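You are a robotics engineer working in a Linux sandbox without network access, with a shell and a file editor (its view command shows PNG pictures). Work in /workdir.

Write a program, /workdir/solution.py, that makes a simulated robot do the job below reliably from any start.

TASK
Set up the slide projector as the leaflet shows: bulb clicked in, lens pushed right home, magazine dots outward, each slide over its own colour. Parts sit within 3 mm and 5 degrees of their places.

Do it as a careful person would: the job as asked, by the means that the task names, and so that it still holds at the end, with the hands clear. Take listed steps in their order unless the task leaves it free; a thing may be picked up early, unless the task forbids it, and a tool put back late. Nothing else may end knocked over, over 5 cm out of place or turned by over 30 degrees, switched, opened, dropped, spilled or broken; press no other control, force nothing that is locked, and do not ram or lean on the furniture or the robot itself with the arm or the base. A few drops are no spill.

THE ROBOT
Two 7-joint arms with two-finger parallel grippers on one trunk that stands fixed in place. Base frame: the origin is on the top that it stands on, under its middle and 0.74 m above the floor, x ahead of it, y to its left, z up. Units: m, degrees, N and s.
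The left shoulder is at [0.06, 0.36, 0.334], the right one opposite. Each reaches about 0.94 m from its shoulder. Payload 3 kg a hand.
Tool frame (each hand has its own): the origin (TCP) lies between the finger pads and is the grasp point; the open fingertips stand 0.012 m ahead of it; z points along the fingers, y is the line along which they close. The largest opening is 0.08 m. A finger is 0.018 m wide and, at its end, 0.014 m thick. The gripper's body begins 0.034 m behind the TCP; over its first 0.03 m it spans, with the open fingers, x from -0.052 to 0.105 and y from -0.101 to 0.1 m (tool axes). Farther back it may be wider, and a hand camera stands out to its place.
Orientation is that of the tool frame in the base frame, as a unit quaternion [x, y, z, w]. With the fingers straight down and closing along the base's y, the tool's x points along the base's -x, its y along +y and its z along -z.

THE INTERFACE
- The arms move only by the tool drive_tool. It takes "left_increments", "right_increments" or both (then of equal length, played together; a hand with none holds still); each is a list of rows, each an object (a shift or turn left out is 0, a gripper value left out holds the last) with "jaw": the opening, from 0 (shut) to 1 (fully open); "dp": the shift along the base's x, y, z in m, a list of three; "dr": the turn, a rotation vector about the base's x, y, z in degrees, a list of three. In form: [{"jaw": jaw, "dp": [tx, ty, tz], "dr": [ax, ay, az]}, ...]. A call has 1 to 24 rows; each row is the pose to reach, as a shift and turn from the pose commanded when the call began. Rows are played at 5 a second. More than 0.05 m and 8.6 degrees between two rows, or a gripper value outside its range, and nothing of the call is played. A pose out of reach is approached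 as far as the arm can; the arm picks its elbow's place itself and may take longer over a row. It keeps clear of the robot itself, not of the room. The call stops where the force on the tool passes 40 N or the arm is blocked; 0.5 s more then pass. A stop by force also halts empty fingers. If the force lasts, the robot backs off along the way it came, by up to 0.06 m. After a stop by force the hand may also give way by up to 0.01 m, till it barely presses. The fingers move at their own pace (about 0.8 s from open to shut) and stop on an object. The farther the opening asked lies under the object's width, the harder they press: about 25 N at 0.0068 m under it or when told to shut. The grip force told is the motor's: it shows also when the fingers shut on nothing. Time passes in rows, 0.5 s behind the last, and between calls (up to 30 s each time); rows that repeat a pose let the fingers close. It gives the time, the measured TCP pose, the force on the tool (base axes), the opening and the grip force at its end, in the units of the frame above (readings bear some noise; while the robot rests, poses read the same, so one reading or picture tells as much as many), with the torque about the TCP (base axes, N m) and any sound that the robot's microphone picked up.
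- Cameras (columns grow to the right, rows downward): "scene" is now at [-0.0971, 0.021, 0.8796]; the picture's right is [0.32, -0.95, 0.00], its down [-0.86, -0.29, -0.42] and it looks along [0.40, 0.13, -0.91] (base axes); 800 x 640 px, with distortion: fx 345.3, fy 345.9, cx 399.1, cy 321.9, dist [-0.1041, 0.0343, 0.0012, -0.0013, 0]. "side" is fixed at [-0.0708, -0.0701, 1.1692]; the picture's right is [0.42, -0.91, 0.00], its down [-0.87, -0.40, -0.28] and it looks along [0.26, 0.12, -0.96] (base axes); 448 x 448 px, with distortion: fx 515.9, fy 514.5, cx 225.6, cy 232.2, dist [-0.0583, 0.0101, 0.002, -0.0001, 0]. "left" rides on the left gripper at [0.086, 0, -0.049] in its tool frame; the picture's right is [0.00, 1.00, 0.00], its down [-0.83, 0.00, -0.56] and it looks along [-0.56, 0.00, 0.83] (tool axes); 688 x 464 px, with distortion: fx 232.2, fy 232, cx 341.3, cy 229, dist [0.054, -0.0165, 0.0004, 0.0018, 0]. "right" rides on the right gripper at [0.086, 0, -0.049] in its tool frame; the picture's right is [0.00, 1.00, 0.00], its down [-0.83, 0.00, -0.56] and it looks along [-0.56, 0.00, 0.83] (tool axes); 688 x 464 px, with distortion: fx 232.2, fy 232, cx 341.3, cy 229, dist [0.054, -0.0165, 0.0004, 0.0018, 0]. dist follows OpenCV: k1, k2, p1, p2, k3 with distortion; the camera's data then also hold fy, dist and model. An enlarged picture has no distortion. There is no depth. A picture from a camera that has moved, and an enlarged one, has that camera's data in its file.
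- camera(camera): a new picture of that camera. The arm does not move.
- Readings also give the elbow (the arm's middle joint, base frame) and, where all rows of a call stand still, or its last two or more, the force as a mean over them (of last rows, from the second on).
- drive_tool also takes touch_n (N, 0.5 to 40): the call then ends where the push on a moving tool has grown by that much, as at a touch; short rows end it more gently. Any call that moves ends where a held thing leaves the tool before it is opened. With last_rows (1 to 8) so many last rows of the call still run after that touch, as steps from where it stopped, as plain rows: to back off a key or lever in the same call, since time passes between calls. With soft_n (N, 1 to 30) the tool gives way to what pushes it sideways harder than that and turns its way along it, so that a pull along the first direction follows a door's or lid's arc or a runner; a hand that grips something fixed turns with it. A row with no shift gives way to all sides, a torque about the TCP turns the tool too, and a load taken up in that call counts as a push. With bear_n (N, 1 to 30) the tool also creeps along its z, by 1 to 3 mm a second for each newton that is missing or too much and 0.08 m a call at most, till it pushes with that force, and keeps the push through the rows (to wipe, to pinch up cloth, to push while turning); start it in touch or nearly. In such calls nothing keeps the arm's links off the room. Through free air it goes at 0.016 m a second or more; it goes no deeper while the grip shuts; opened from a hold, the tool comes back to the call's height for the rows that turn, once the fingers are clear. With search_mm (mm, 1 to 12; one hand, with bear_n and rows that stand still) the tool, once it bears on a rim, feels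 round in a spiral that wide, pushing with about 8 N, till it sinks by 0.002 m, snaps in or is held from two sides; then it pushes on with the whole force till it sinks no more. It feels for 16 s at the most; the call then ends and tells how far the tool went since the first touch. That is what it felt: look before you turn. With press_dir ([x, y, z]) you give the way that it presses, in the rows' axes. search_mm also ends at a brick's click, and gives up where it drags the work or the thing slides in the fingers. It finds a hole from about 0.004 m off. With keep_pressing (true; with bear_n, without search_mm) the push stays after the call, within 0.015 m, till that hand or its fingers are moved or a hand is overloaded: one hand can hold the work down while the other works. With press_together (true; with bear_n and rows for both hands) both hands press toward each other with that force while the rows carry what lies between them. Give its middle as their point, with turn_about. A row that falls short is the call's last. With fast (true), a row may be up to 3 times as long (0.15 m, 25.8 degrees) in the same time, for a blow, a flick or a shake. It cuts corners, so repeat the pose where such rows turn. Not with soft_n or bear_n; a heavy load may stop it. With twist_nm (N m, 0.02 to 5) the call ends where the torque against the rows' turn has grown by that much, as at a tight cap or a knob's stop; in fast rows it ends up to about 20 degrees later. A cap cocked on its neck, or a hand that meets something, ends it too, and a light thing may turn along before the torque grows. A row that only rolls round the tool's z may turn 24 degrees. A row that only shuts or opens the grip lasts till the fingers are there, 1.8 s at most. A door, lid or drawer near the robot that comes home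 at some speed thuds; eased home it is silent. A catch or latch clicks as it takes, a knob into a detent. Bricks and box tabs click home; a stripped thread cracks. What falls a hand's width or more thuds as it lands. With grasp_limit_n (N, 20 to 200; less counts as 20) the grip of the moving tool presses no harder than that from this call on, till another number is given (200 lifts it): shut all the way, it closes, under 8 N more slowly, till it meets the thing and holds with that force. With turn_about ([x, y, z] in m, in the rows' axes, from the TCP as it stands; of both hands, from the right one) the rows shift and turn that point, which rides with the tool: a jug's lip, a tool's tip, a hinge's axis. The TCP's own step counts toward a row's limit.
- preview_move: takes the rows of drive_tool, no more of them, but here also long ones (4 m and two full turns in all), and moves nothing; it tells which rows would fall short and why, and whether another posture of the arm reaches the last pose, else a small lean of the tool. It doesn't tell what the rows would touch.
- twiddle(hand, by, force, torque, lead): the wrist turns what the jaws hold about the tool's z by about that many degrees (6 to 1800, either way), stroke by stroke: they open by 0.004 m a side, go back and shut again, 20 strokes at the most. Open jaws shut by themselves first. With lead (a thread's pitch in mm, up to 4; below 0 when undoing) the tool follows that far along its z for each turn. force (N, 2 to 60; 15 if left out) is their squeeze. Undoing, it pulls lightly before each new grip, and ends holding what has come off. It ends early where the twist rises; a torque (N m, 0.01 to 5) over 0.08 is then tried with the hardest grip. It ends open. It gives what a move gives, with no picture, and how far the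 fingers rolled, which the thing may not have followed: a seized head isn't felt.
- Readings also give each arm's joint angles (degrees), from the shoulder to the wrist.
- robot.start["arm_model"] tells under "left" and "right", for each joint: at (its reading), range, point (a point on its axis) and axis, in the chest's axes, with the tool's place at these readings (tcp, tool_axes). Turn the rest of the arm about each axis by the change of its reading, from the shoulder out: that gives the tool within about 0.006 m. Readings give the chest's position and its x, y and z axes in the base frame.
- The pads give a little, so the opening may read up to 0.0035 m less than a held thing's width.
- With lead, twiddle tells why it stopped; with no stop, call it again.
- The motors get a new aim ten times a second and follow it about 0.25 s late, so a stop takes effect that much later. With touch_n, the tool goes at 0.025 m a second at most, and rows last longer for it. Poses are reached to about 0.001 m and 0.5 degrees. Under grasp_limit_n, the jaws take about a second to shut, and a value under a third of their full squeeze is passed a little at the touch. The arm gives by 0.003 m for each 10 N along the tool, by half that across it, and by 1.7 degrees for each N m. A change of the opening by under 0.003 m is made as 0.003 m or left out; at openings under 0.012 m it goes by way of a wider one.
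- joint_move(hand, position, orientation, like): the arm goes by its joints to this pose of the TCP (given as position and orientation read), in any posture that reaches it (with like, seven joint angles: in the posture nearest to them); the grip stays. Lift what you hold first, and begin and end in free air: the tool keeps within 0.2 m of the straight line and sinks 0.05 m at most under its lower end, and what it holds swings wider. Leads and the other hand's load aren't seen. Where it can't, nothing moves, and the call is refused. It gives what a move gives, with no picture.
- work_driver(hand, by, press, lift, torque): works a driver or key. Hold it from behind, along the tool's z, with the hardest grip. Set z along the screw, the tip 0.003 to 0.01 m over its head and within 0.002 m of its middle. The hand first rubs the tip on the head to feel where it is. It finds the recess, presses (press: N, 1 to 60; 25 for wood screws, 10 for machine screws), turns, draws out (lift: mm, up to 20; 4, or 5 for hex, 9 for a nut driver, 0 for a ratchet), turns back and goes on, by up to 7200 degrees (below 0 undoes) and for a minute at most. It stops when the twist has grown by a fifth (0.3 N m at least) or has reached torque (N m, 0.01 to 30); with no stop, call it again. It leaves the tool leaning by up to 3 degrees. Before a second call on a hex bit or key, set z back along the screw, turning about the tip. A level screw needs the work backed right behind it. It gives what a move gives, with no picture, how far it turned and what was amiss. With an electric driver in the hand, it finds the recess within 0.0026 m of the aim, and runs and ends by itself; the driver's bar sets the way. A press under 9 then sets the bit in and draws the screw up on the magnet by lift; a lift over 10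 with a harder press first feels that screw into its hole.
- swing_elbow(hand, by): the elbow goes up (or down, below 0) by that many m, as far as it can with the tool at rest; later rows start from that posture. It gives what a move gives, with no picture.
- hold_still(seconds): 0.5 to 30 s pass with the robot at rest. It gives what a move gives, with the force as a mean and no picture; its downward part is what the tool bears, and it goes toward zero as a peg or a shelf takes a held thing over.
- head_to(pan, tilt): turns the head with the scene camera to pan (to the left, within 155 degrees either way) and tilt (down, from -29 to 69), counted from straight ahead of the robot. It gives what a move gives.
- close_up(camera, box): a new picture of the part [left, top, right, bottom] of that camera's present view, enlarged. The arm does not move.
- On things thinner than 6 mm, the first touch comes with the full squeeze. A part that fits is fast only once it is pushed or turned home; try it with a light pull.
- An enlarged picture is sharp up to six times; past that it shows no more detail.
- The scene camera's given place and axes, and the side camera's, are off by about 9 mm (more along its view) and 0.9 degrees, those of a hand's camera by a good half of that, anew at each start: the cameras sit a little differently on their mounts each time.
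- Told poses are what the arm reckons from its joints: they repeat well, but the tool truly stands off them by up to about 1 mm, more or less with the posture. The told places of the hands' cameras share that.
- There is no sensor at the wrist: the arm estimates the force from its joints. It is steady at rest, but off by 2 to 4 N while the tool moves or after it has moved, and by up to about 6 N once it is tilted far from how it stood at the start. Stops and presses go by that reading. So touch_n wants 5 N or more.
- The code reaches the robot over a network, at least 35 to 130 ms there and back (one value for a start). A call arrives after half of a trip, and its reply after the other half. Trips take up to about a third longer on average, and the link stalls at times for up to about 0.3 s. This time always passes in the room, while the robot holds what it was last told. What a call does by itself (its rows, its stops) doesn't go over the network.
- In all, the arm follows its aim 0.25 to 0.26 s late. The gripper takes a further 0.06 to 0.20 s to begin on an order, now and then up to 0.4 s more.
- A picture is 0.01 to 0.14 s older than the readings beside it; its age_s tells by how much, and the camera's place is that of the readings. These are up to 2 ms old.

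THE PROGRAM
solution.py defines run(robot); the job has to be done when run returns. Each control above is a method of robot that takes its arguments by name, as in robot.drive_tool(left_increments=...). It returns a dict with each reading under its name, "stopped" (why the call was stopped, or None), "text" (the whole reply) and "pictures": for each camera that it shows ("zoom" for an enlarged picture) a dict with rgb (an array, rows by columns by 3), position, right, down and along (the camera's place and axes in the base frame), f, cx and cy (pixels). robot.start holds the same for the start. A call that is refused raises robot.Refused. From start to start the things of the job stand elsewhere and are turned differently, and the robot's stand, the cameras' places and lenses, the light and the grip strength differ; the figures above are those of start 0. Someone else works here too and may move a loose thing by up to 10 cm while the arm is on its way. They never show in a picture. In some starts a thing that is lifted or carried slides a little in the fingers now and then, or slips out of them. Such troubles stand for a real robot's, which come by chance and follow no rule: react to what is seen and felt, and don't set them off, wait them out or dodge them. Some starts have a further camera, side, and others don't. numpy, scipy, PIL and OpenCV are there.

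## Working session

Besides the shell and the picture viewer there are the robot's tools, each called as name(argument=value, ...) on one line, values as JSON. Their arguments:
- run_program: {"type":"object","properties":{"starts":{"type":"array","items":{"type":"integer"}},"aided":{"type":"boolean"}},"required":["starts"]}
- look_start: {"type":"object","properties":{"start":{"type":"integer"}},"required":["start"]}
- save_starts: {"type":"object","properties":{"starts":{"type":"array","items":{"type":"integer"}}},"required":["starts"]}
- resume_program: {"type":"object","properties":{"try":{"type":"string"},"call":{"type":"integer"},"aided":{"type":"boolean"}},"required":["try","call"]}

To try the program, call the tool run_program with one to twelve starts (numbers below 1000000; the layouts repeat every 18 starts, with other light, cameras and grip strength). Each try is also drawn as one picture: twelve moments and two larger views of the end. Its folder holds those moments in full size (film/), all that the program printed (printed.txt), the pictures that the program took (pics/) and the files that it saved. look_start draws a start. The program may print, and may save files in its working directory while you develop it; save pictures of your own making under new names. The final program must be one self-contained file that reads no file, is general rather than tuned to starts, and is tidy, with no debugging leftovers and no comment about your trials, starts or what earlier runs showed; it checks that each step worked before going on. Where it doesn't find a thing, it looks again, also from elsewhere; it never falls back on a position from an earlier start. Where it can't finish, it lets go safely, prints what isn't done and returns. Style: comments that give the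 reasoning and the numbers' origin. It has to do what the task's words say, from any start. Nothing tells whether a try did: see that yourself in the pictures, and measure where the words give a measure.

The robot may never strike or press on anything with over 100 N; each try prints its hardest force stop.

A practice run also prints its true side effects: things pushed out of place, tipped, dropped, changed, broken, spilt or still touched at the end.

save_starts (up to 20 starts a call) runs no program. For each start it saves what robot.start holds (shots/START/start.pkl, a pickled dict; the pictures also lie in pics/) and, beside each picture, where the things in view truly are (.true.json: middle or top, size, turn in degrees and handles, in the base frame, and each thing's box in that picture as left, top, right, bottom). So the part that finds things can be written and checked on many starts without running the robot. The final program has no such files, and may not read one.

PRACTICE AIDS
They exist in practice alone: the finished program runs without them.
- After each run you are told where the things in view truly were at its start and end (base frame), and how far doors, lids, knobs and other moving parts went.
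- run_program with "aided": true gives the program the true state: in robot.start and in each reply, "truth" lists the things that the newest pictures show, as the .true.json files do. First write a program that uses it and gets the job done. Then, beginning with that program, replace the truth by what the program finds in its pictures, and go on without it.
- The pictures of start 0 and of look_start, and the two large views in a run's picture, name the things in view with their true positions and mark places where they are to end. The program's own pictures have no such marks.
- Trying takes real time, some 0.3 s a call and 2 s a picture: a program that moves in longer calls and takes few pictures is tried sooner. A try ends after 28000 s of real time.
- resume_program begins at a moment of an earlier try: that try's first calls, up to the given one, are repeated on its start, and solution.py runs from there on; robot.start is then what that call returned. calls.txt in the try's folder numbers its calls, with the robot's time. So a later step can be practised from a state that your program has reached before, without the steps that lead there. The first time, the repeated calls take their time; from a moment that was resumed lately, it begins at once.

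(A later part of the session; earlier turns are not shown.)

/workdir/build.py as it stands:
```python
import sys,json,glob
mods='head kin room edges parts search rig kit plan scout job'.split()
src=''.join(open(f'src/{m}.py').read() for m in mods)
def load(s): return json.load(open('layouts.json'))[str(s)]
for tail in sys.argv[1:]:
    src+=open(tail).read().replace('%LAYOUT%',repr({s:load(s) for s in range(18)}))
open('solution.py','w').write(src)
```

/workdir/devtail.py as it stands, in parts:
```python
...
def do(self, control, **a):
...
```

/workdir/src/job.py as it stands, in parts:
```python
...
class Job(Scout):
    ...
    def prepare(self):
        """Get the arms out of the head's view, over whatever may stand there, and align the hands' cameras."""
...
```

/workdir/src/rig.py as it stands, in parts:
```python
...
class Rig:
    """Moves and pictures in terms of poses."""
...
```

run_program(starts=[2,4,6,7,8,9,10,11], aided=true)

```text
start 2: the program ran to its end; ended at 215 s after 122 calls; force stops 2, the hardest at 40 N; side effects: projector lamp is still touched; picture: runs/024_start2/film.png
truly, at the start (base frame, m): slide projector middle [0.271, 0.219, 0.059], turned -100.0 degrees; condenser lens middle [0.188, 0.45, 0.03], turned -85.0 degrees; heat filter middle [0.193, 0.406, 0.03], turned -85.0 degrees; lamp house cover middle [0.405, 0.547, 0.048], turned 1.0 degrees; projection lens middle [0.458, 0.084, 0.023], turned 111.0 degrees; slide magazine middle [0.506, -0.188, 0.014], turned 43.0 degrees; red slide middle [0.167, -0.084, 0.029], turned -103.0 degrees; white slide middle [0.192, 0.021, 0.029], turned -103.0 degrees; blue slide middle [0.159, -0.119, 0.029], turned -103.0 degrees; yellow slide middle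 [0.184, -0.014, 0.029], turned -103.0 degrees; green slide middle [0.175, -0.049, 0.029], turned -103.0 degrees; leaflet middle [0.648, 0.183, 0.133], turned -90.0 degrees; lamp block middle [0.26, 0.545, 0.01], turned -90.0 degrees; lens cradle middle [0.425, -0.025, 0.008], turned -90.0 degrees; glass rack middle [0.191, 0.428, 0.01], turned -85.0 degrees
truly, at the end (base frame, m): slide projector middle [0.271, 0.219, 0.059], turned -100.0 degrees; condenser lens middle [0.188, 0.45, 0.03], turned -85.0 degrees; heat filter middle [0.193, 0.406, 0.03], turned -85.0 degrees; lamp house cover middle [0.405, 0.547, 0.048], turned 1.0 degrees; projection lens middle [0.458, 0.084, 0.023], turned 111.0 degrees; slide magazine middle [0.506, -0.188, 0.014], turned 43.0 degrees; red slide middle [0.167, -0.084, 0.029], turned -103.0 degrees; white slide middle [0.192, 0.021, 0.029], turned -103.0 degrees; blue slide middle [0.159, -0.119, 0.029], turned -103.0 degrees; yellow slide middle [0.184, -0.014, 0.029], turned -103.0 degrees; green slide middle [0.175, -0.049, 0.029], turned -103.0 degrees; projector bulb middle [0.373, 0.685, 0.317], turned -157.0 degrees; lamp block middle [0.26, 0.545, 0.01], turned -90.0 degrees; glass rack middle [0.191, 0.428, 0.01], turned -85.0 degrees
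Setback: the bulb has slipped.
Setback: the left arm didn't get there: stopped (left hand): the force on the tool passed its limit at 40 N (the readings are from after the stop); the commanded pose is now the measured one.
Setback: the left arm didn't get there: stopped (left hand): the arm was blocked; the commanded pose is now the measured one.
Setback: the left arm didn't get there: stopped (left hand): the force on the tool passed its limit at 40 N (the readings are from after the stop); the commanded pose is now the measured one.
Setback: the left arm didn't get there: stopped (left hand): the arm was blocked (hand on something outside); the commanded pose is now the measured one.
Setback: the left arm didn't get there: stopped (left hand): the arm was blocked; the commanded pose is now the measured one.
Setback: the left arm didn't get there: stopped (left hand): the arm was blocked (hand on something outside); the commanded pose is now the measured one.
Setback: the projector isn't where it was.
Not done: bulb, condenser, heat filter, cover, lens, magazine, red slide, white slide, blue slide, yellow slide, green slide.

start 4: the program ran to its end; ended at 802 s after 549 calls; force stops 2, the hardest at 40 N; side effects: none; picture: runs/024_start4/film.png
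truly, at the start (base frame, m): slide projector middle [0.2, 0.019, 0.059], turned 10.0 degrees; condenser lens middle [0.218, 0.247, 0.03], turned -104.0 degrees; heat filter middle [0.207, 0.204, 0.03], turned -104.0 degrees; lamp house cover middle [0.321, 0.271, 0.048], turned -89.0 degrees; projection lens middle [0.333, -0.193, 0.03], turned -79.0 degrees; slide magazine middle [0.459, -0.253, 0.014], turned -12.0 degrees; red slide middle [0.241, -0.255, 0.029], turned -73.0 degrees; white slide middle [0.209, -0.152, 0.029], turned -73.0 degrees; blue slide middle [0.251, -0.289, 0.029], turned -73.0 degrees; yellow slide middle [0.22, -0.186, 0.029], turned -73.0 degrees; green slide middle [0.23, -0.22, 0.029], turned -73.0 degrees; projector bulb middle [0.332, 0.445, 0.014], turned 127.0 degrees; leaflet middle [0.519, 0.062, 0.133], turned -90.0 degrees
truly, at the end (base frame, m): slide projector middle [0.2, 0.019, 0.059], turned 10.0 degrees; condenser lens middle [0.14, 0.051, 0.084], turned 10.0 degrees; heat filter middle [0.175, 0.058, 0.084], turned 10.0 degrees; lamp house cover middle [0.139, 0.05, 0.098], turned -170.0 degrees; projection lens middle [0.267, 0.073, 0.083], turned 10.0 degrees; slide magazine middle [0.211, -0.035, 0.064], turned 10.0 degrees; red slide middle [0.168, -0.043, 0.079], turned 10.0 degrees; white slide middle [0.189, -0.039, 0.079], turned 10.0 degrees; blue slide middle [0.211, -0.034, 0.079], turned 10.0 degrees; yellow slide middle [0.232, -0.031, 0.079], turned 10.0 degrees; green slide middle [0.254, -0.028, 0.079], turned 10.0 degrees; projector bulb middle [0.101, 0.044, 0.088], turned -52.0 degrees
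Setback: the left arm would come too near the robot.
Setback: the projector isn't to be seen.
The projector is set up.

start 6: the program ran to its end; ended at 840 s after 571 calls; force stops 5, the hardest at 48 N; side effects: pressed on garage south with the arm or base; picture: runs/024_start6/film.png
truly, at the start (base frame, m): slide projector middle [0.309, -0.217, 0.059], turned -93.0 degrees; condenser lens middle [0.18, 0.016, 0.03], turned -108.0 degrees; heat filter middle [0.167, -0.026, 0.03], turned -108.0 degrees; lamp house cover middle [0.373, 0.08, 0.048], turned 81.0 degrees; projection lens middle [0.5, -0.444, 0.023], turned 91.0 degrees; slide magazine middle [0.448, -0.571, 0.014], turned 59.0 degrees; red slide middle [0.271, -0.519, 0.029], turned -85.0 degrees; white slide middle [0.261, -0.412, 0.029], turned -85.0 degrees; blue slide middle [0.275, -0.555, 0.029], turned -85.0 degrees; yellow slide middle [0.265, -0.448, 0.029], turned -85.0 degrees; green slide middle [0.268, -0.483, 0.029], turned -85.0 degrees; projector bulb middle [0.111, 0.185, 0.014], turned -165.0 degrees; leaflet middle [0.611, -0.172, 0.133], turned -88.0 degrees; lens cradle middle [0.425, -0.425, 0.008], turned -90.0 degrees; slide rack middle [0.268, -0.483, 0.009], turned -85.0 degrees
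truly, at the end (base frame, m): slide projector middle [0.309, -0.217, 0.059], turned -93.0 degrees; condenser lens middle [0.354, -0.164, 0.084], turned -92.0 degrees; heat filter middle [0.352, -0.201, 0.084], turned -93.0 degrees; lamp house cover middle [0.354, -0.164, 0.098], turned 87.0 degrees; projection lens middle [0.347, -0.293, 0.083], turned -93.0 degrees; slide magazine middle [0.448, -0.475, 0.022], turned -134.0 degrees; red slide middle [0.271, -0.52, 0.029], turned -84.0 degrees; white slide middle [0.258, -0.413, 0.029], turned -84.0 degrees; blue slide middle [0.274, -0.556, 0.029], turned -84.0 degrees; yellow slide middle [0.264, -0.448, 0.029], turned -84.0 degrees; green slide middle [0.267, -0.484, 0.029], turned -84.0 degrees; projector bulb middle [0.355, -0.126, 0.088], turned 51.0 degrees; slide rack middle [0.267, -0.484, 0.009], turned -84.0 degrees; lens cradle middle [0.425, -0.425, 0.008], turned -90.0 degrees
Setback: the right arm didn't get there: stopped (right hand): the held thing left the tool; the commanded pose is now the measured one.
Setback: the fingers missed the lens.
Setback: the right arm didn't get there: stopped (right hand): the held thing left the tool; the commanded pose is now the measured one.
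Setback: the magazine isn't where it was.
Setback: the magazine isn't where it was.
Setback: the magazine isn't where it was.
Setback: the magazine isn't where it was.
Setback: the magazine isn't to be seen.
Setback: the magazine isn't to be seen.
Setback: the magazine isn't to be seen.
Not done: magazine, red slide, white slide, blue slide, yellow slide, green slide.

start 7: the program ran to its end; ended at 221 s after 121 calls; force stops 8, the hardest at 71 N; side effects: none; picture: runs/024_start7/film.png
truly, at the start (base frame, m): slide projector middle [0.233, 0.094, 0.059], turned -25.0 degrees; condenser lens middle [0.298, 0.364, 0.03], turned -112.0 degrees; heat filter middle [0.281, 0.323, 0.03], turned -112.0 degrees; lamp house cover middle [0.445, 0.424, 0.048], turned -27.0 degrees; projection lens middle [0.328, -0.139, 0.03], turned -113.0 degrees; slide magazine middle [0.326, -0.308, 0.014], turned -147.0 degrees; red slide middle [0.177, -0.232, 0.029], turned -77.0 degrees; white slide middle [0.152, -0.126, 0.029], turned -77.0 degrees; blue slide middle [0.185, -0.267, 0.029], turned -77.0 degrees; yellow slide middle [0.161, -0.161, 0.029], turned -77.0 degrees; green slide middle [0.169, -0.197, 0.029], turned -77.0 degrees; projector bulb middle [0.035, 0.508, 0.014], turned -17.0 degrees; leaflet middle [0.531, 0.091, 0.133], turned -96.0 degrees; glass rack middle [0.29, 0.344, 0.01], turned -112.0 degrees; lens cradle middle [0.326, -0.143, 0.008], turned -113.0 degrees
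truly, at the end (base frame, m): slide projector middle [0.233, 0.094, 0.059], turned -25.0 degrees; condenser lens middle [0.298, 0.364, 0.03], turned -112.0 degrees; heat filter middle [0.281, 0.323, 0.03], turned -112.0 degrees; lamp house cover middle [0.445, 0.424, 0.048], turned -27.0 degrees; projection lens middle [0.328, -0.139, 0.03], turned -113.0 degrees; slide magazine middle [0.326, -0.308, 0.014], turned -147.0 degrees; red slide middle [0.177, -0.232, 0.029], turned -77.0 degrees; white slide middle [0.152, -0.126, 0.029], turned -77.0 degrees; blue slide middle [0.185, -0.267, 0.029], turned -77.0 degrees; yellow slide middle [0.161, -0.161, 0.029], turned -77.0 degrees; green slide middle [0.169, -0.197, 0.029], turned -77.0 degrees; projector bulb middle [0.167, 0.171, 0.088], turned -62.0 degrees
Setback: the right arm didn't get there: stopped (right hand): the force on the tool passed its limit at 50 N (the readings are from after the stop); the commanded pose is now the measured one.
Setback: the right arm didn't get there: stopped (right hand): the force on the tool passed its limit at 60 N (the readings are from after the stop); the commanded pose is now the measured one.
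Setback: the right arm didn't get there: stopped (right hand): the force on the tool passed its limit at 62 N (the readings are from after the stop); the commanded pose is now the measured one.
Setback: the right arm didn't get there: stopped (right hand): the force on the tool passed its limit at 40 N (the readings are from after the stop); the commanded pose is now the measured one.
Setback: the right arm didn't get there: stopped (right hand): the force on the tool passed its limit at 52 N (the readings are from after the stop); the commanded pose is now the measured one.
Setback: the right arm didn't get there: stopped (right hand): the force on the tool passed its limit at 71 N (the readings are from after the stop); the commanded pose is now the measured one.
Setback: the right arm didn't get there: stopped (right hand): the force on the tool passed its limit at 63 N (the readings are from after the stop); the commanded pose is now the measured one.
Setback: the right arm didn't get there: stopped (right hand): the force on the tool passed its limit at 40 N (the readings are from after the stop); the commanded pose is now the measured one.
Not done: condenser, heat filter, cover, lens, magazine, red slide, white slide, blue slide, yellow slide, green slide.

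start 8: the program ran to its end; ended at 524 s after 367 calls; force stops 0; side effects: none; picture: runs/024_start8/film.png
truly, at the start (base frame, m): slide projector middle [0.287, 0.183, 0.059], turned -8.0 degrees; condenser lens middle [0.257, 0.405, 0.03], turned -57.0 degrees; heat filter middle [0.281, 0.368, 0.03], turned -57.0 degrees; lamp house cover middle [0.412, 0.446, 0.048], turned -62.0 degrees; projection lens middle [0.463, -0.007, 0.03], turned -93.0 degrees; slide magazine middle [0.388, -0.141, 0.014], turned 21.0 degrees; red slide middle [0.25, -0.096, 0.029], turned -62.0 degrees; white slide middle [0.199, 0.0, 0.029], turned -62.0 degrees; blue slide middle [0.267, -0.128, 0.029], turned -62.0 degrees; yellow slide middle [0.216, -0.032, 0.029], turned -62.0 degrees; green slide middle [0.233, -0.064, 0.029], turned -62.0 degrees; lens cradle middle [0.463, -0.011, 0.008], turned -93.0 degrees; lamp block middle [0.26, 0.545, 0.01], turned -90.0 degrees; leaflet middle [0.631, 0.257, 0.133], turned -92.0 degrees; glass rack middle [0.269, 0.387, 0.01], turned -57.0 degrees
truly, at the end (base frame, m): slide projector middle [0.287, 0.183, 0.059], turned -8.0 degrees; condenser lens middle [0.239, 0.232, 0.084], turned -7.0 degrees; heat filter middle [0.275, 0.228, 0.084], turned -8.0 degrees; lamp house cover middle [0.237, 0.232, 0.098], turned -8.0 degrees; projection lens middle [0.367, 0.215, 0.083], turned -8.0 degrees; slide magazine middle [0.28, 0.129, 0.064], turned -8.0 degrees; red slide middle [0.236, 0.134, 0.079], turned -7.0 degrees; white slide middle [0.258, 0.132, 0.079], turned -8.0 degrees; blue slide middle [0.279, 0.128, 0.079], turned -8.0 degrees; yellow slide middle [0.302, 0.126, 0.079],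 turned -8.0 degrees; green slide middle [0.323, 0.124, 0.079], turned -8.0 degrees; lamp block middle [0.26, 0.545, 0.01], turned -90.0 degrees; glass rack middle [0.269, 0.387, 0.01], turned -57.0 degrees
The projector is set up.

start 9: the program ran to its end; ended at 681 s after 444 calls; force stops 0; side effects: none; picture: runs/024_start9/film.png
truly, at the start (base frame, m): slide projector middle [0.354, 0.034, 0.059], turned -167.0 degrees; condenser lens middle [0.222, 0.239, 0.03], turned -92.0 degrees; heat filter middle [0.221, 0.195, 0.03], turned -92.0 degrees; lamp house cover middle [0.38, 0.278, 0.048], turned 59.0 degrees; projection lens middle [0.447, -0.154, 0.03], turned -93.0 degrees; slide magazine middle [0.476, -0.282, 0.014], turned 84.0 degrees; red slide middle [0.218, -0.3, 0.029], turned -54.0 degrees; white slide middle [0.154, -0.213, 0.029], turned -54.0 degrees; blue slide middle [0.24, -0.329, 0.029], turned -54.0 degrees; yellow slide middle [0.176, -0.242, 0.029], turned -54.0 degrees; green slide middle [0.197, -0.271, 0.029], turned -54.0 degrees; projector bulb middle [0.139, 0.213, 0.014], turned -74.0 degrees; leaflet middle [0.632, 0.007, 0.133], turned -91.0 degrees; lens cradle middle [0.446, -0.158, 0.008], turned -93.0 degrees; slide rack middle [0.197, -0.271, 0.009], turned -54.0 degrees
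truly, at the end (base frame, m): slide projector middle [0.354, 0.034, 0.059], turned -167.0 degrees; condenser lens middle [0.417, 0.005, 0.084], turned -167.0 degrees; heat filter middle [0.381, -0.003, 0.084], turned -167.0 degrees; lamp house cover middle [0.417, 0.005, 0.098], turned 13.0 degrees; projection lens middle [0.291, -0.024, 0.083], turned -167.0 degrees; slide magazine middle [0.342, 0.087, 0.064], turned -167.0 degrees; red slide middle [0.384, 0.098, 0.079], turned 13.0 degrees; white slide middle [0.363, 0.091, 0.079], turned 13.0 degrees; blue slide middle [0.342, 0.087, 0.079], turned -167.0 degrees; yellow slide middle [0.32, 0.082, 0.079], turned -167.0 degrees; green slide middle [0.299, 0.077, 0.079], turned -167.0 degrees; projector bulb middle [0.454, 0.014, 0.088], turned -43.0 degrees
Setback: the right hand didn't get there: stopped in row 7 (right hand): the held thing left the tool; the commanded pose is now the measured one.
Setback: the left arm would come too near the robot.
Setback: the left arm would come too near the robot.
The projector is set up.

start 10: the program crashed; ended at 628 s after 398 calls; force stops 3, the hardest at 58 N; side effects: projector lamp is still touched; picture: runs/024_start10/film.png
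truly, at the start (base frame, m): slide projector middle [0.293, 0.167, 0.059], turned -100.0 degrees; condenser lens middle [0.197, 0.397, 0.03], turned -98.0 degrees; heat filter middle [0.191, 0.353, 0.03], turned -98.0 degrees; lamp house cover middle [0.388, 0.451, 0.048], turned -168.0 degrees; projection lens middle [0.472, 0.02, 0.023], turned -10.0 degrees; slide magazine middle [0.546, -0.215, 0.014], turned 114.0 degrees; red slide middle [0.28, -0.171, 0.029], turned -104.0 degrees; white slide middle [0.307, -0.066, 0.029], turned -104.0 degrees; blue slide middle [0.272, -0.206, 0.029], turned -104.0 degrees; yellow slide middle [0.298, -0.101, 0.029], turned -104.0 degrees; green slide middle [0.289, -0.136, 0.029], turned -104.0 degrees; projector bulb middle [0.325, 0.581, 0.014], turned -95.0 degrees; leaflet middle [0.628, 0.206, 0.133], turned -90.0 degrees; lamp block middle [0.26, 0.495, 0.01], turned -90.0 degrees; glass rack middle [0.194, 0.375, 0.01], turned -98.0 degrees
truly, at the end (base frame, m): slide projector middle [0.293, 0.167, 0.059], turned -100.0 degrees; condenser lens middle [0.197, 0.397, 0.03], turned -98.0 degrees; heat filter middle [0.191, 0.353, 0.03], turned -98.0 degrees; lamp house cover middle [0.388, 0.451, 0.048], turned -168.0 degrees; projection lens middle [0.472, 0.02, 0.023], turned -10.0 degrees; slide magazine middle [0.546, -0.215, 0.014], turned 114.0 degrees; red slide middle [0.28, -0.171, 0.029], turned -104.0 degrees; white slide middle [0.307, -0.066, 0.029], turned -104.0 degrees; blue slide middle [0.272, -0.206, 0.029], turned -104.0 degrees; yellow slide middle [0.298, -0.101, 0.029], turned -104.0 degrees; green slide middle [0.289, -0.136, 0.029], turned -104.0 degrees; projector bulb middle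 [0.372, 0.685, 0.318], turned 158.0 degrees; lamp block middle [0.26, 0.495, 0.01], turned -90.0 degrees
Setback: the bulb doesn't go in.
Setback: the condenser isn't to be seen.
Setback: the condenser isn't to be seen.
Setback: the condenser isn't to be seen.
Setback: the condenser isn't to be seen.
Setback: the condenser isn't to be seen.
Setback: the right arm didn't get there: stopped (right hand): the force on the tool passed its limit at 40 N (the readings are from after the stop); the commanded pose is now the measured one.
Setback: the right arm didn't get there: stopped (right hand): the force on the tool passed its limit at 58 N (the readings are from after the stop); the commanded pose is now the measured one.
Traceback (most recent call last):
  File "solution.py", line 2090, in run
    Job(Rig(robot)).run()
    ~~~~~~~~~~~~~~~~~~~^^
  File "solution.py", line 2085, in run
    self.park_both()
    ~~~~~~~~~~~~~~^^
  File "solution.py", line 1567, in park_both
    self.park("right")
    ~~~~~~~~~^^^^^^^^^
  File "solution.py", line 1558, in park
    self.travel(hand, PARK)
    ~~~~~~~~~~~^^^^^^^^^^^^
  File "solution.py", line 1554, in travel
    rig.swing(hand, corner)
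    ~~~~~~~~~^^^^^^^^^^^^^^
  File "solution.py", line 1092, in swing
    raise Setback(f"the {hand} arm didn't get there: {trouble}")
<run_path>.Setback: the right arm didn't get there: stopped (right hand): the force on the tool passed its limit at 40 N (the readings are from after the stop); the commanded pose is now the measured one

start 11: the program crashed; ended at 116 s after 82 calls; force stops 4, the hardest at 41 N; side effects: none; picture: runs/024_start11/film.png
truly, at the start (base frame, m): slide projector middle [0.317, 0.22, 0.059], turned -101.0 degrees; condenser lens middle [0.226, 0.459, 0.03], turned -74.0 degrees; heat filter middle [0.239, 0.416, 0.03], turned -74.0 degrees; lamp house cover middle [0.395, 0.544, 0.048], turned 174.0 degrees; projection lens middle [0.426, 0.017, 0.03], turned -84.0 degrees; slide magazine middle [0.585, -0.105, 0.014], turned 45.0 degrees; red slide middle [0.309, -0.129, 0.029], turned -78.0 degrees; white slide middle [0.287, -0.024, 0.029], turned -78.0 degrees; blue slide middle [0.317, -0.165, 0.029], turned -78.0 degrees; yellow slide middle [0.295, -0.059, 0.029], turned -78.0 degrees; green slide middle [0.302, -0.094, 0.029], turned -78.0 degrees; projector bulb middle [0.143, 0.565, 0.014], turned 111.0 degrees; lens cradle middle [0.426, 0.013, 0.008], turned -84.0 degrees; glass rack middle [0.232, 0.437, 0.01], turned -74.0 degrees; lamp block middle [0.209, 0.559, 0.01], turned -104.0 degrees; leaflet middle [0.576, 0.247, 0.133], turned -89.0 degrees
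truly, at the end (base frame, m): slide projector middle [0.317, 0.22, 0.059], turned -101.0 degrees; condenser lens middle [0.226, 0.459, 0.03], turned -74.0 degrees; heat filter middle [0.239, 0.416, 0.03], turned -74.0 degrees; lamp house cover middle [0.395, 0.544, 0.048], turned 174.0 degrees; projection lens middle [0.426, 0.017, 0.03], turned -84.0 degrees; slide magazine middle [0.585, -0.105, 0.014], turned 45.0 degrees; red slide middle [0.309, -0.129, 0.029], turned -78.0 degrees; white slide middle [0.287, -0.024, 0.029], turned -78.0 degrees; blue slide middle [0.317, -0.165, 0.029], turned -78.0 degrees; yellow slide middle [0.295, -0.059, 0.029], turned -78.0 degrees; green slide middle [0.302, -0.094, 0.029], turned -78.0 degrees; projector bulb middle [0.143, 0.565, 0.014], turned 111.0 degrees; leaflet middle [0.576, 0.247, 0.133], turned -89.0 degrees
Traceback (most recent call last):
  File "solution.py", line 2090, in run
    Job(Rig(robot)).run()
    ~~~~~~~~~~~~~~~~~~~^^
  File "solution.py", line 2073, in run
    self.survey()
    ~~~~~~~~~~~^^
  File "solution.py", line 2159, in g
    r = f(self, *a, **k)
  File "solution.py", line 1741, in survey
    raise Setback(f"the {missing[0].name} isn't to be seen")
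<run_path>.Setback: the lens isn't to be seen
```

```bash
cd /workdir; cat > lg.sh <<'EOF'
#!/bin/bash
# lg.sh run from to
sed -n "$2,$3p" runs/$1/log.txt | sed -e 's/ (the readings are from after the stop)//; s/; the commanded pose is now the measured one//; s/  */ /g' | cut -c1-${4:-170}
EOF
chmod +x lg.sh; ./lg.sh 024_start2 1 60; echo; ./lg.sh 024_start7 3 40; echo;  ./lg.sh 024_start11 3 40
```

```text
 calibrate -> left True [ 83.8 0.1 -49.8]
 calibrate -> right True [ 83.1 1.5 -45.6]
 survey t 10 real 6
 overview -> True
 look_out lens t 11 real 38
 f001_condenser recognise found 0.49 share 1.00 moved [-0.3 5.3 -0.3] [-0.1 -0. -0.7] vs truth [-0.8 -1.2 -0.3]
 f002_lamp_block recognise found 0.82 share 0.78 moved [ 0.2 -4.4 0.3] [-0. 0. -0.1] vs truth [-0.9 0.3 -0.2]
 look_out lens t 27 real 47
 look_out lens t 34 real 52
 look_out lens t 39 real 55
 look_out lens t 47 real 60
 look_out lens t 51 real 63
 look_out lens t 55 real 66
 look_out lens t 60 real 69
 f003_heat_filter recognise found 0.43 share 1.00 moved [-4. -1.8 0.2] [-0.4 -0.1 -0.3] vs truth [-16.7 -0.9 0.2]
 f004_heat_filter recognise found 0.57 share 1.00 moved [-4.6 -1.2 0.3] [-0.4 -0.1 1.5] vs truth [-0.3 0.7 0.3]
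 f005_bulb recognise found 0.61 share 1.00 moved [ 3.1 -0.3 -0.1] [ 0. -0. -2.9] vs truth [-1.4 0.8 -0.1]
 look_out lens t 64 real 72
 f006_lens recognise found 0.22 share 1.00 moved [ 0.5 3.6 -2.2] [-0.2 -0.1 -3. ] vs truth [ 2.3 -9.4 -2.2]
 f007_lens recognise found 0.17 share 1.00 moved [ 2.2 1. -0.4] [ 0.1 0. -3.5] vs truth [ 4.4 -14.1 1.1]
 f008_lens recognise found 0.63 share 1.00 moved [-7.4 5.7 -2. ] [-1.6 -0.7 -1.7] vs truth [-0.4 -3.5 -4.8]
 survey -> leaflet [654 188 0] d7; projector [271 220 0] d1; cover [407 549 0] d3; magazine [ 509 -189 0] d3; lens [458 80 18] d6; red slide [168 -85 29] d1; blue slide [
== install bulb t 67 real 74
 inspect projector t 67 real 74
 f009_projector refine found 0.41 share 1.00 moved [ 0.3 -0.4 0.2] [ 0.1 -0. -0. ] vs truth [0.3 0.5 0.6]
 f010_projector recognise found 0.64 share 1.00 moved [-3.5 -1.5 0.5] [ 0.1 -0. 0.3] vs truth [0.2 0.5 0.5]
 plan_pick -> bulb 9.68 left grip w28 c3.7 visit 4.3 [-28. 16. -40. 157. 15. 64. -9.]
 > unlike [ 10. -0. -10. -0. 0. 0. 0.]
 f011_bulb refine found 0.59 share 1.00 moved [ 1.7 -0.7 0.2] [-0.1 0. 0.3] vs truth [0.3 0.1 0.1]
 f012_condenser refine found 0.76 share 0.63 moved [1.5 1.4 0.4] [-0. -0.1 -0.1] vs truth [0.7 0.2 0.1]
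 has_room -> left True
 grasp -> width 27.1
 f013_bulb check_hold found 0.16 share 0.84 moved [-1.4 0. 1. ] [ 0. -3.1 -0.1] vs truth [-0.9 -1.5 5.5]
 f014_bulb check_hold found 0.32 share 0.84 moved [-6.3 -0.4 4.3] [ 0.5 -20.8 0.1] vs truth [ 0.4 1.3 -4.3]
Setback: the bulb has slipped.
 recover t 92 real 94
 set_down bulb t 92 real 94
 > joint_move 100.2 the left wrist leant on something, up to 39 N
 > joint_move 100.2 hardest press of base, trunk or arm so far: 36 N
 > joint_move 100.2 stopped (left hand): the force on the tool passed its limit at 40 N
Setback: the left arm didn't get there: stopped (left hand): the force on the tool passed its limit at 40 N.
 recover t 100 real 103
 > hold_still 101.0 the left wrist leant on something, up to 47 N
 > hold_still 101.0 hardest press of base, trunk or arm so far: 47 N
 > hold_still 101.0 stopped (left hand): the arm was blocked (hand on something outside)
 set_down bulb t 101 real 104
 > joint_move 106.6 the left wrist leant on something, up to 65 N
 > joint_move 106.6 hardest press of base, trunk or arm so far: 47 N
 > joint_move 106.6 stopped (left hand): the arm was blocked
Setback: the left arm didn't get there: stopped (left hand): the arm was blocked.
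 recover t 107 real 114
 > hold_still 107.8 the left wrist leant on something, up to 24 N
 > hold_still 107.8 hardest press of base, trunk or arm so far: 47 N
 set_down bulb t 108 real 115
 > unlike [-16. 45. -31. -9. -8. -2. 2.]
 > joint_move 113.8 the left wrist leant on something, up to 61 N
 > joint_move 113.8 hardest press of base, trunk or arm so far: 55 N
 > joint_move 113.8 stopped (left hand): the force on the tool passed its limit at 40 N
Setback: the left arm didn't get there: stopped (left hand): the force on the tool passed its limit at 40 N.
 recover t 114 real 126

 survey t 11 real 7
 overview -> True
 look_out bulb t 12 real 37
 f001_bulb recognise found 0.67 share 1.00 moved [ 1.9 2.4 -0.5] [ -0.1 -0. -11.6] vs truth [-0.8 -1.1 -0.5]
 f002_lamp_block recognise found 0.83 share 1.00 moved [-3.9 2.5 0. ] [-0.1 0. 0.8] vs truth [ 0.4 -0.8 -0.5]
 survey -> leaflet [529 90 0]; projector [231 92 -1] d3; cover [441 420 -1] d6; magazine [ 324 -308 0] d2; lens [ 328 -141 22] d8; red slide [ 175 -232 29] d2; blue slide
== install bulb t 26 real 45
 inspect projector t 26 real 45
 f003_projector refine found 0.50 share 1.00 moved [1.6 1.1 0.9] [-0.3 0.2 -0.1] vs truth [-0.8 -0.9 0.2]
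 plan_pick -> bulb 9.96 left grip w28 c3.7 visit 2.4 [-36. 31. -56. 150. 26. 71. -23.]
 f004_bulb refine found 0.72 share 1.00 moved [0.9 1.1 0.5] [-0.1 -0. -1.4] vs truth [0.1 0.1 0. ]
 has_room -> left True
 grasp -> width 27.0
 f005_bulb check_hold found 0.78 share 0.83 moved [ 0.9 0.1 -0.7] [-0.3 -0.3 0.1] vs truth [ 0.2 -0.1 1. ]
 put_in bulb visit 4.1 [ 75. -11. -16. 162. -3. 67. -178.] t 50 real 65
 f006_bulb check_hold found 0.76 share 0.83 moved [ 1.1 0.1 -0.8] [-0.3 -0.5 0.1] vs truth [-0.2 -0.2 0.5]
 f007_projector check_home found 0.57 share 0.36 moved [0.5 0.4 0.3] [ 0.1 -0.1 -0.3] vs truth [-0.3 -0.4 0.5]
 f008_bulb check_hold found 0.72 share 0.83 moved [ 0.1 0. -0.1] [ 0. -0.2 -0.1] vs truth [ 0.3 -1.1 0.4]
 f009_projector check_home found 0.55 share 0.34 moved [0.2 0.1 0.1] [ 0. -0.1 0. ] vs truth [-0.1 -0.4 0.5]
 > drive_tool 72.3 stopped in row 6 (left hand): TOUCH
 > drive_tool 74.7 heard: snap
 > drive_tool 74.7 stopped in row 8 (left hand): TOUCH
 push_home -> True off [ 0.4 -0.6 0.5] force [-1.6, -4.0, -0.2]
 f010_bulb check_seat found 0.72 share 0.83 moved [ 0.3 -0.7 1.2] [-0.3 -0.5 0. ] vs truth [-0.1 -0.4 0.9]
== install condenser t 79 real 91
 plan_pick -> condenser 4.21 right grip w52 c0.0 visit 1.6 [66. 52. 9. 70. -9. 59. 8.]
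 > joint_move 89.6 stopped (right hand): the force on the tool passed its limit at 50 N
Setback: the right arm didn't get there: stopped (right hand): the force on the tool passed its limit at 50 N.
 recover t 90 real 96
 survey t 91 real 97
 overview -> True
 survey -> leaflet [529 90 0]; projector [233 94 1] d1; cover [441 420 -1] d6; magazine [ 324 -308 0] d2; lens [ 328 -141 22] d8; red slide [ 175 -232 29] d2; blue slide 
== install condenser t 94 real 119
 plan_pick -> condenser 4.86 right grip w52 c0.1 visit 1.9 [ 65. 42. 8. 94. -12. 30. -168.]
 > unlike [-16. -21. -22. 14. -4. 7. 41.]
 > joint_move 109.1 stopped (right hand): the force on the tool passed its limit at 60 N
Setback: the right arm didn't get there: stopped (right hand): the force on the tool passed its limit at 60 N.
 recover t 109 real 124

 survey t 11 real 8
 overview -> True
 look_out lens t 12 real 41
 f001_bulb recognise found 0.65 share 1.00 moved [ 2. 0.8 -0.2] [-0. 0.1 2. ] vs truth [-1. -1.1 -0.2]
 f002_lamp_block recognise found 0.90 share 1.00 moved [-2.5 -2.5 0.4] [-0.1 0. -1.1] vs truth [-0.4 -1.4 -0.1]
 look_out lens t 27 real 47
 look_out lens t 32 real 50
 look_out lens t 36 real 53
 look_out lens t 45 real 56
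 look_out lens t 50 real 59
 > unlike [ 1. -23. -11. 20. -19. -3. 42.]
 > joint_move 60.9 stopped (left hand): the force on the tool passed its limit at 40 N
 look_out lens t 61 real 64
 look_out lens t 68 real 68
 look_out lens t 72 real 71
 > unlike [ 3. -25. -23. 20. -18. -1. -23.]
 > joint_move 81.6 the right wrist leant on something, up to 40 N
 > joint_move 81.6 stopped (right hand): the force on the tool passed its limit at 40 N
 look_out lens t 82 real 75
 > unlike [ 3. -24. -11. 20. -17. -4. 42.]
 > joint_move 91.0 stopped (left hand): the force on the tool passed its limit at 41 N
 look_out lens t 91 real 79
 look_out lens t 99 real 84
 look_out lens t 104 real 87
 > unlike [-9. 0. 9. -0. 1. -0. -1.]
 look_out lens t 108 real 90
 > unlike [ -3. -18. 10. 19. -16. 8. 35.]
 > joint_move 116.1 stopped (left hand): the force on the tool passed its limit at 40 N
```

```bash
cd /workdir; for s in 2 7 11 6 10 4; do echo "-- $s"; grep -n -i "stopped\|force" runs/024_start$s/calls.txt | grep -v touch_n | cut -c1-330 | head -4; done; head -c 600 runs/024_start7/calls.txt; ls runs/024_start7/film
```

```text
-- 2
-- 7
-- 11
-- 6
-- 10
-- 4
1 1.9 s joint_move
2 3.5 s joint_move
3 5.7 s joint_move
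4 7.3 s joint_move
5 8.5 s hold_still
6 8.7 s close_up
7 8.8 s close_up
8 9.4 s close_up
9 9.5 s close_up
10 10.9 s head_to
11 12.1 s hold_still
12 12.3 s close_up
13 12.4 s close_up
14 12.6 s close_up
15 12.7 s close_up
16 24.8 s joint_move
17 26.0 s hold_still
18 26.1 s close_up
19 29.8 s joint_move
20 31.0 s hold_still
21 31.1 s close_up
22 34.2 s drive_tool
23 36.0 s joint_move
24 38.6 s joint_move
25 38.7 s preview_move
26 39.9 s hold_still
27 40.0 s close_up
28 41.2 s drive_tool
29 44.4 s drive_tool
30 46.6 s drive_tool
31 48.8 s d00_0s.png
01_11s.png
02_36s.png
03_47s.png
04_59s.png
05_72s.png
06_90s.png
07_108s.png
08_128s.png
09_162s.png
10_198s.png
11_221s.png
```

View /workdir/runs/024_start7/film.png

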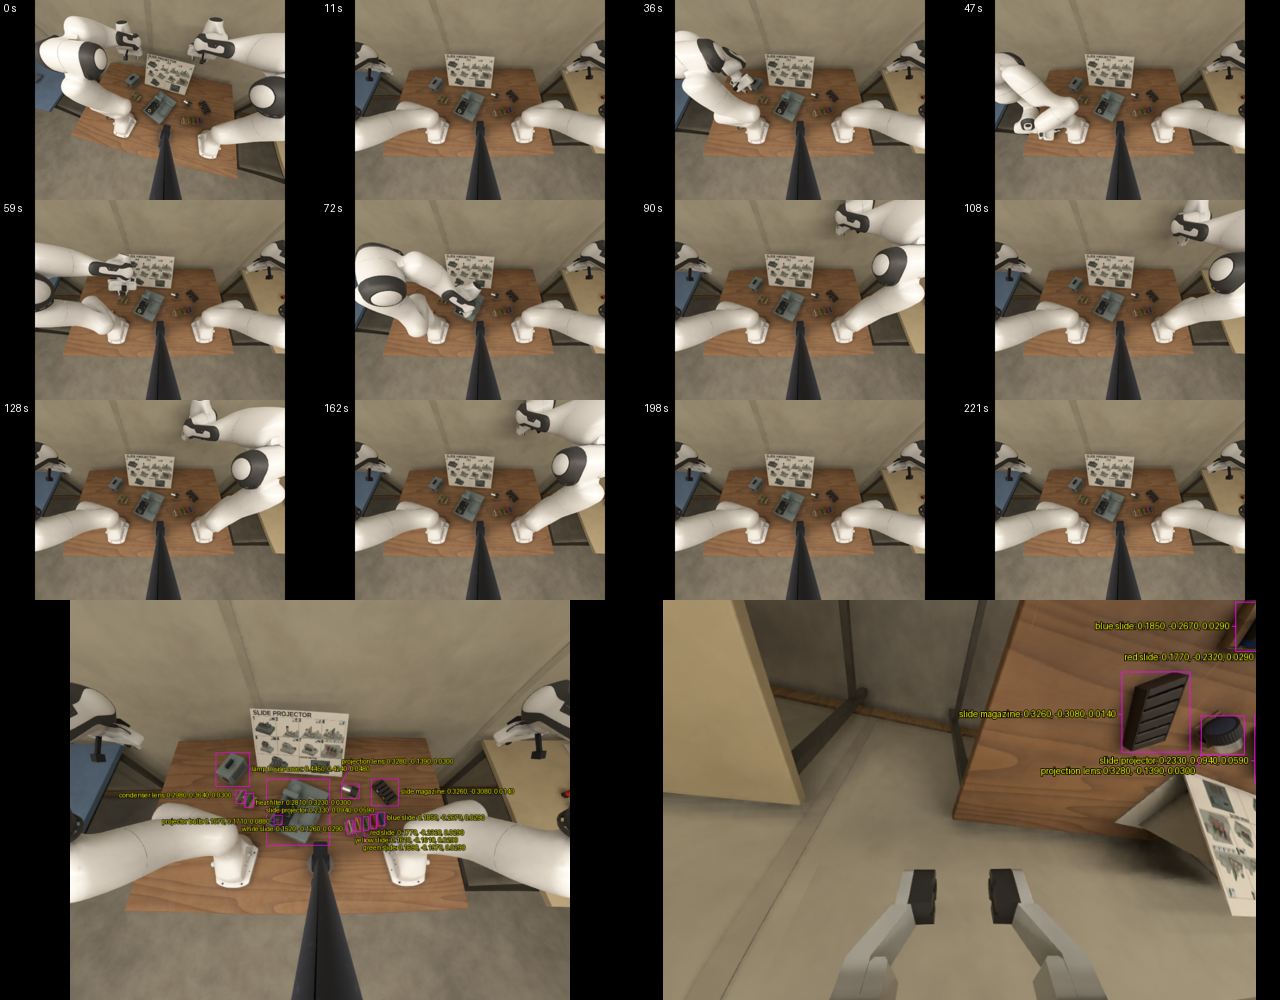

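```bash
cd /workdir; cat > x9.py <<'EOF'
def run(robot):
    job = Job(Rig(robot)); job.prepare(); ims = []
    for pan, tilt in ((0, 15), (60, 25), (-60, 25), (125, 30), (-125, 30), (0, 50)):
        job.rig.do('head_to', pan=pan, tilt=tilt); ims.append(robot.camera(camera='scene')['pictures']['scene']['rgb'][::2, ::2, ::-1])
    cv2.imwrite('round.png', np.vstack([np.hstack(ims[:3]), np.hstack(ims[3:])]))
EOF
python3 build.py devtail.py x9.py
```

```text
(no output)
```

run_program(starts=[7], aided=true)

```text
start 7: the program ran to its end; ended at 28 s after 22 calls; force stops 0; side effects: none; picture: runs/025_start7/film.png
truly, at the start (base frame, m): slide projector middle [0.233, 0.094, 0.059], turned -25.0 degrees; condenser lens middle [0.298, 0.364, 0.03], turned -112.0 degrees; heat filter middle [0.281, 0.323, 0.03], turned -112.0 degrees; lamp house cover middle [0.445, 0.424, 0.048], turned -27.0 degrees; projection lens middle [0.328, -0.139, 0.03], turned -113.0 degrees; slide magazine middle [0.326, -0.308, 0.014], turned -147.0 degrees; red slide middle [0.177, -0.232, 0.029], turned -77.0 degrees; white slide middle [0.152, -0.126, 0.029], turned -77.0 degrees; blue slide middle [0.185, -0.267, 0.029], turned -77.0 degrees; yellow slide middle [0.161, -0.161, 0.029], turned -77.0 degrees; green slide middle [0.169, -0.197, 0.029], turned -77.0 degrees; projector bulb middle [0.035, 0.508, 0.014], turned -17.0 degrees; leaflet middle [0.531, 0.091, 0.133], turned -96.0 degrees; glass rack middle [0.29, 0.344, 0.01], turned -112.0 degrees; lens cradle middle [0.326, -0.143, 0.008], turned -113.0 degrees
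truly, at the end (base frame, m): slide projector middle [0.233, 0.094, 0.059], turned -25.0 degrees; condenser lens middle [0.298, 0.364, 0.03], turned -112.0 degrees; heat filter middle [0.281, 0.323, 0.03], turned -112.0 degrees; lamp house cover middle [0.445, 0.424, 0.048], turned -27.0 degrees; projection lens middle [0.328, -0.139, 0.03], turned -113.0 degrees; slide magazine middle [0.326, -0.308, 0.014], turned -147.0 degrees; red slide middle [0.177, -0.232, 0.029], turned -77.0 degrees; white slide middle [0.152, -0.126, 0.029], turned -77.0 degrees; blue slide middle [0.185, -0.267, 0.029], turned -77.0 degrees; yellow slide middle [0.161, -0.161, 0.029], turned -77.0 degrees; green slide middle [0.169, -0.197, 0.029], turned -77.0 degrees
```

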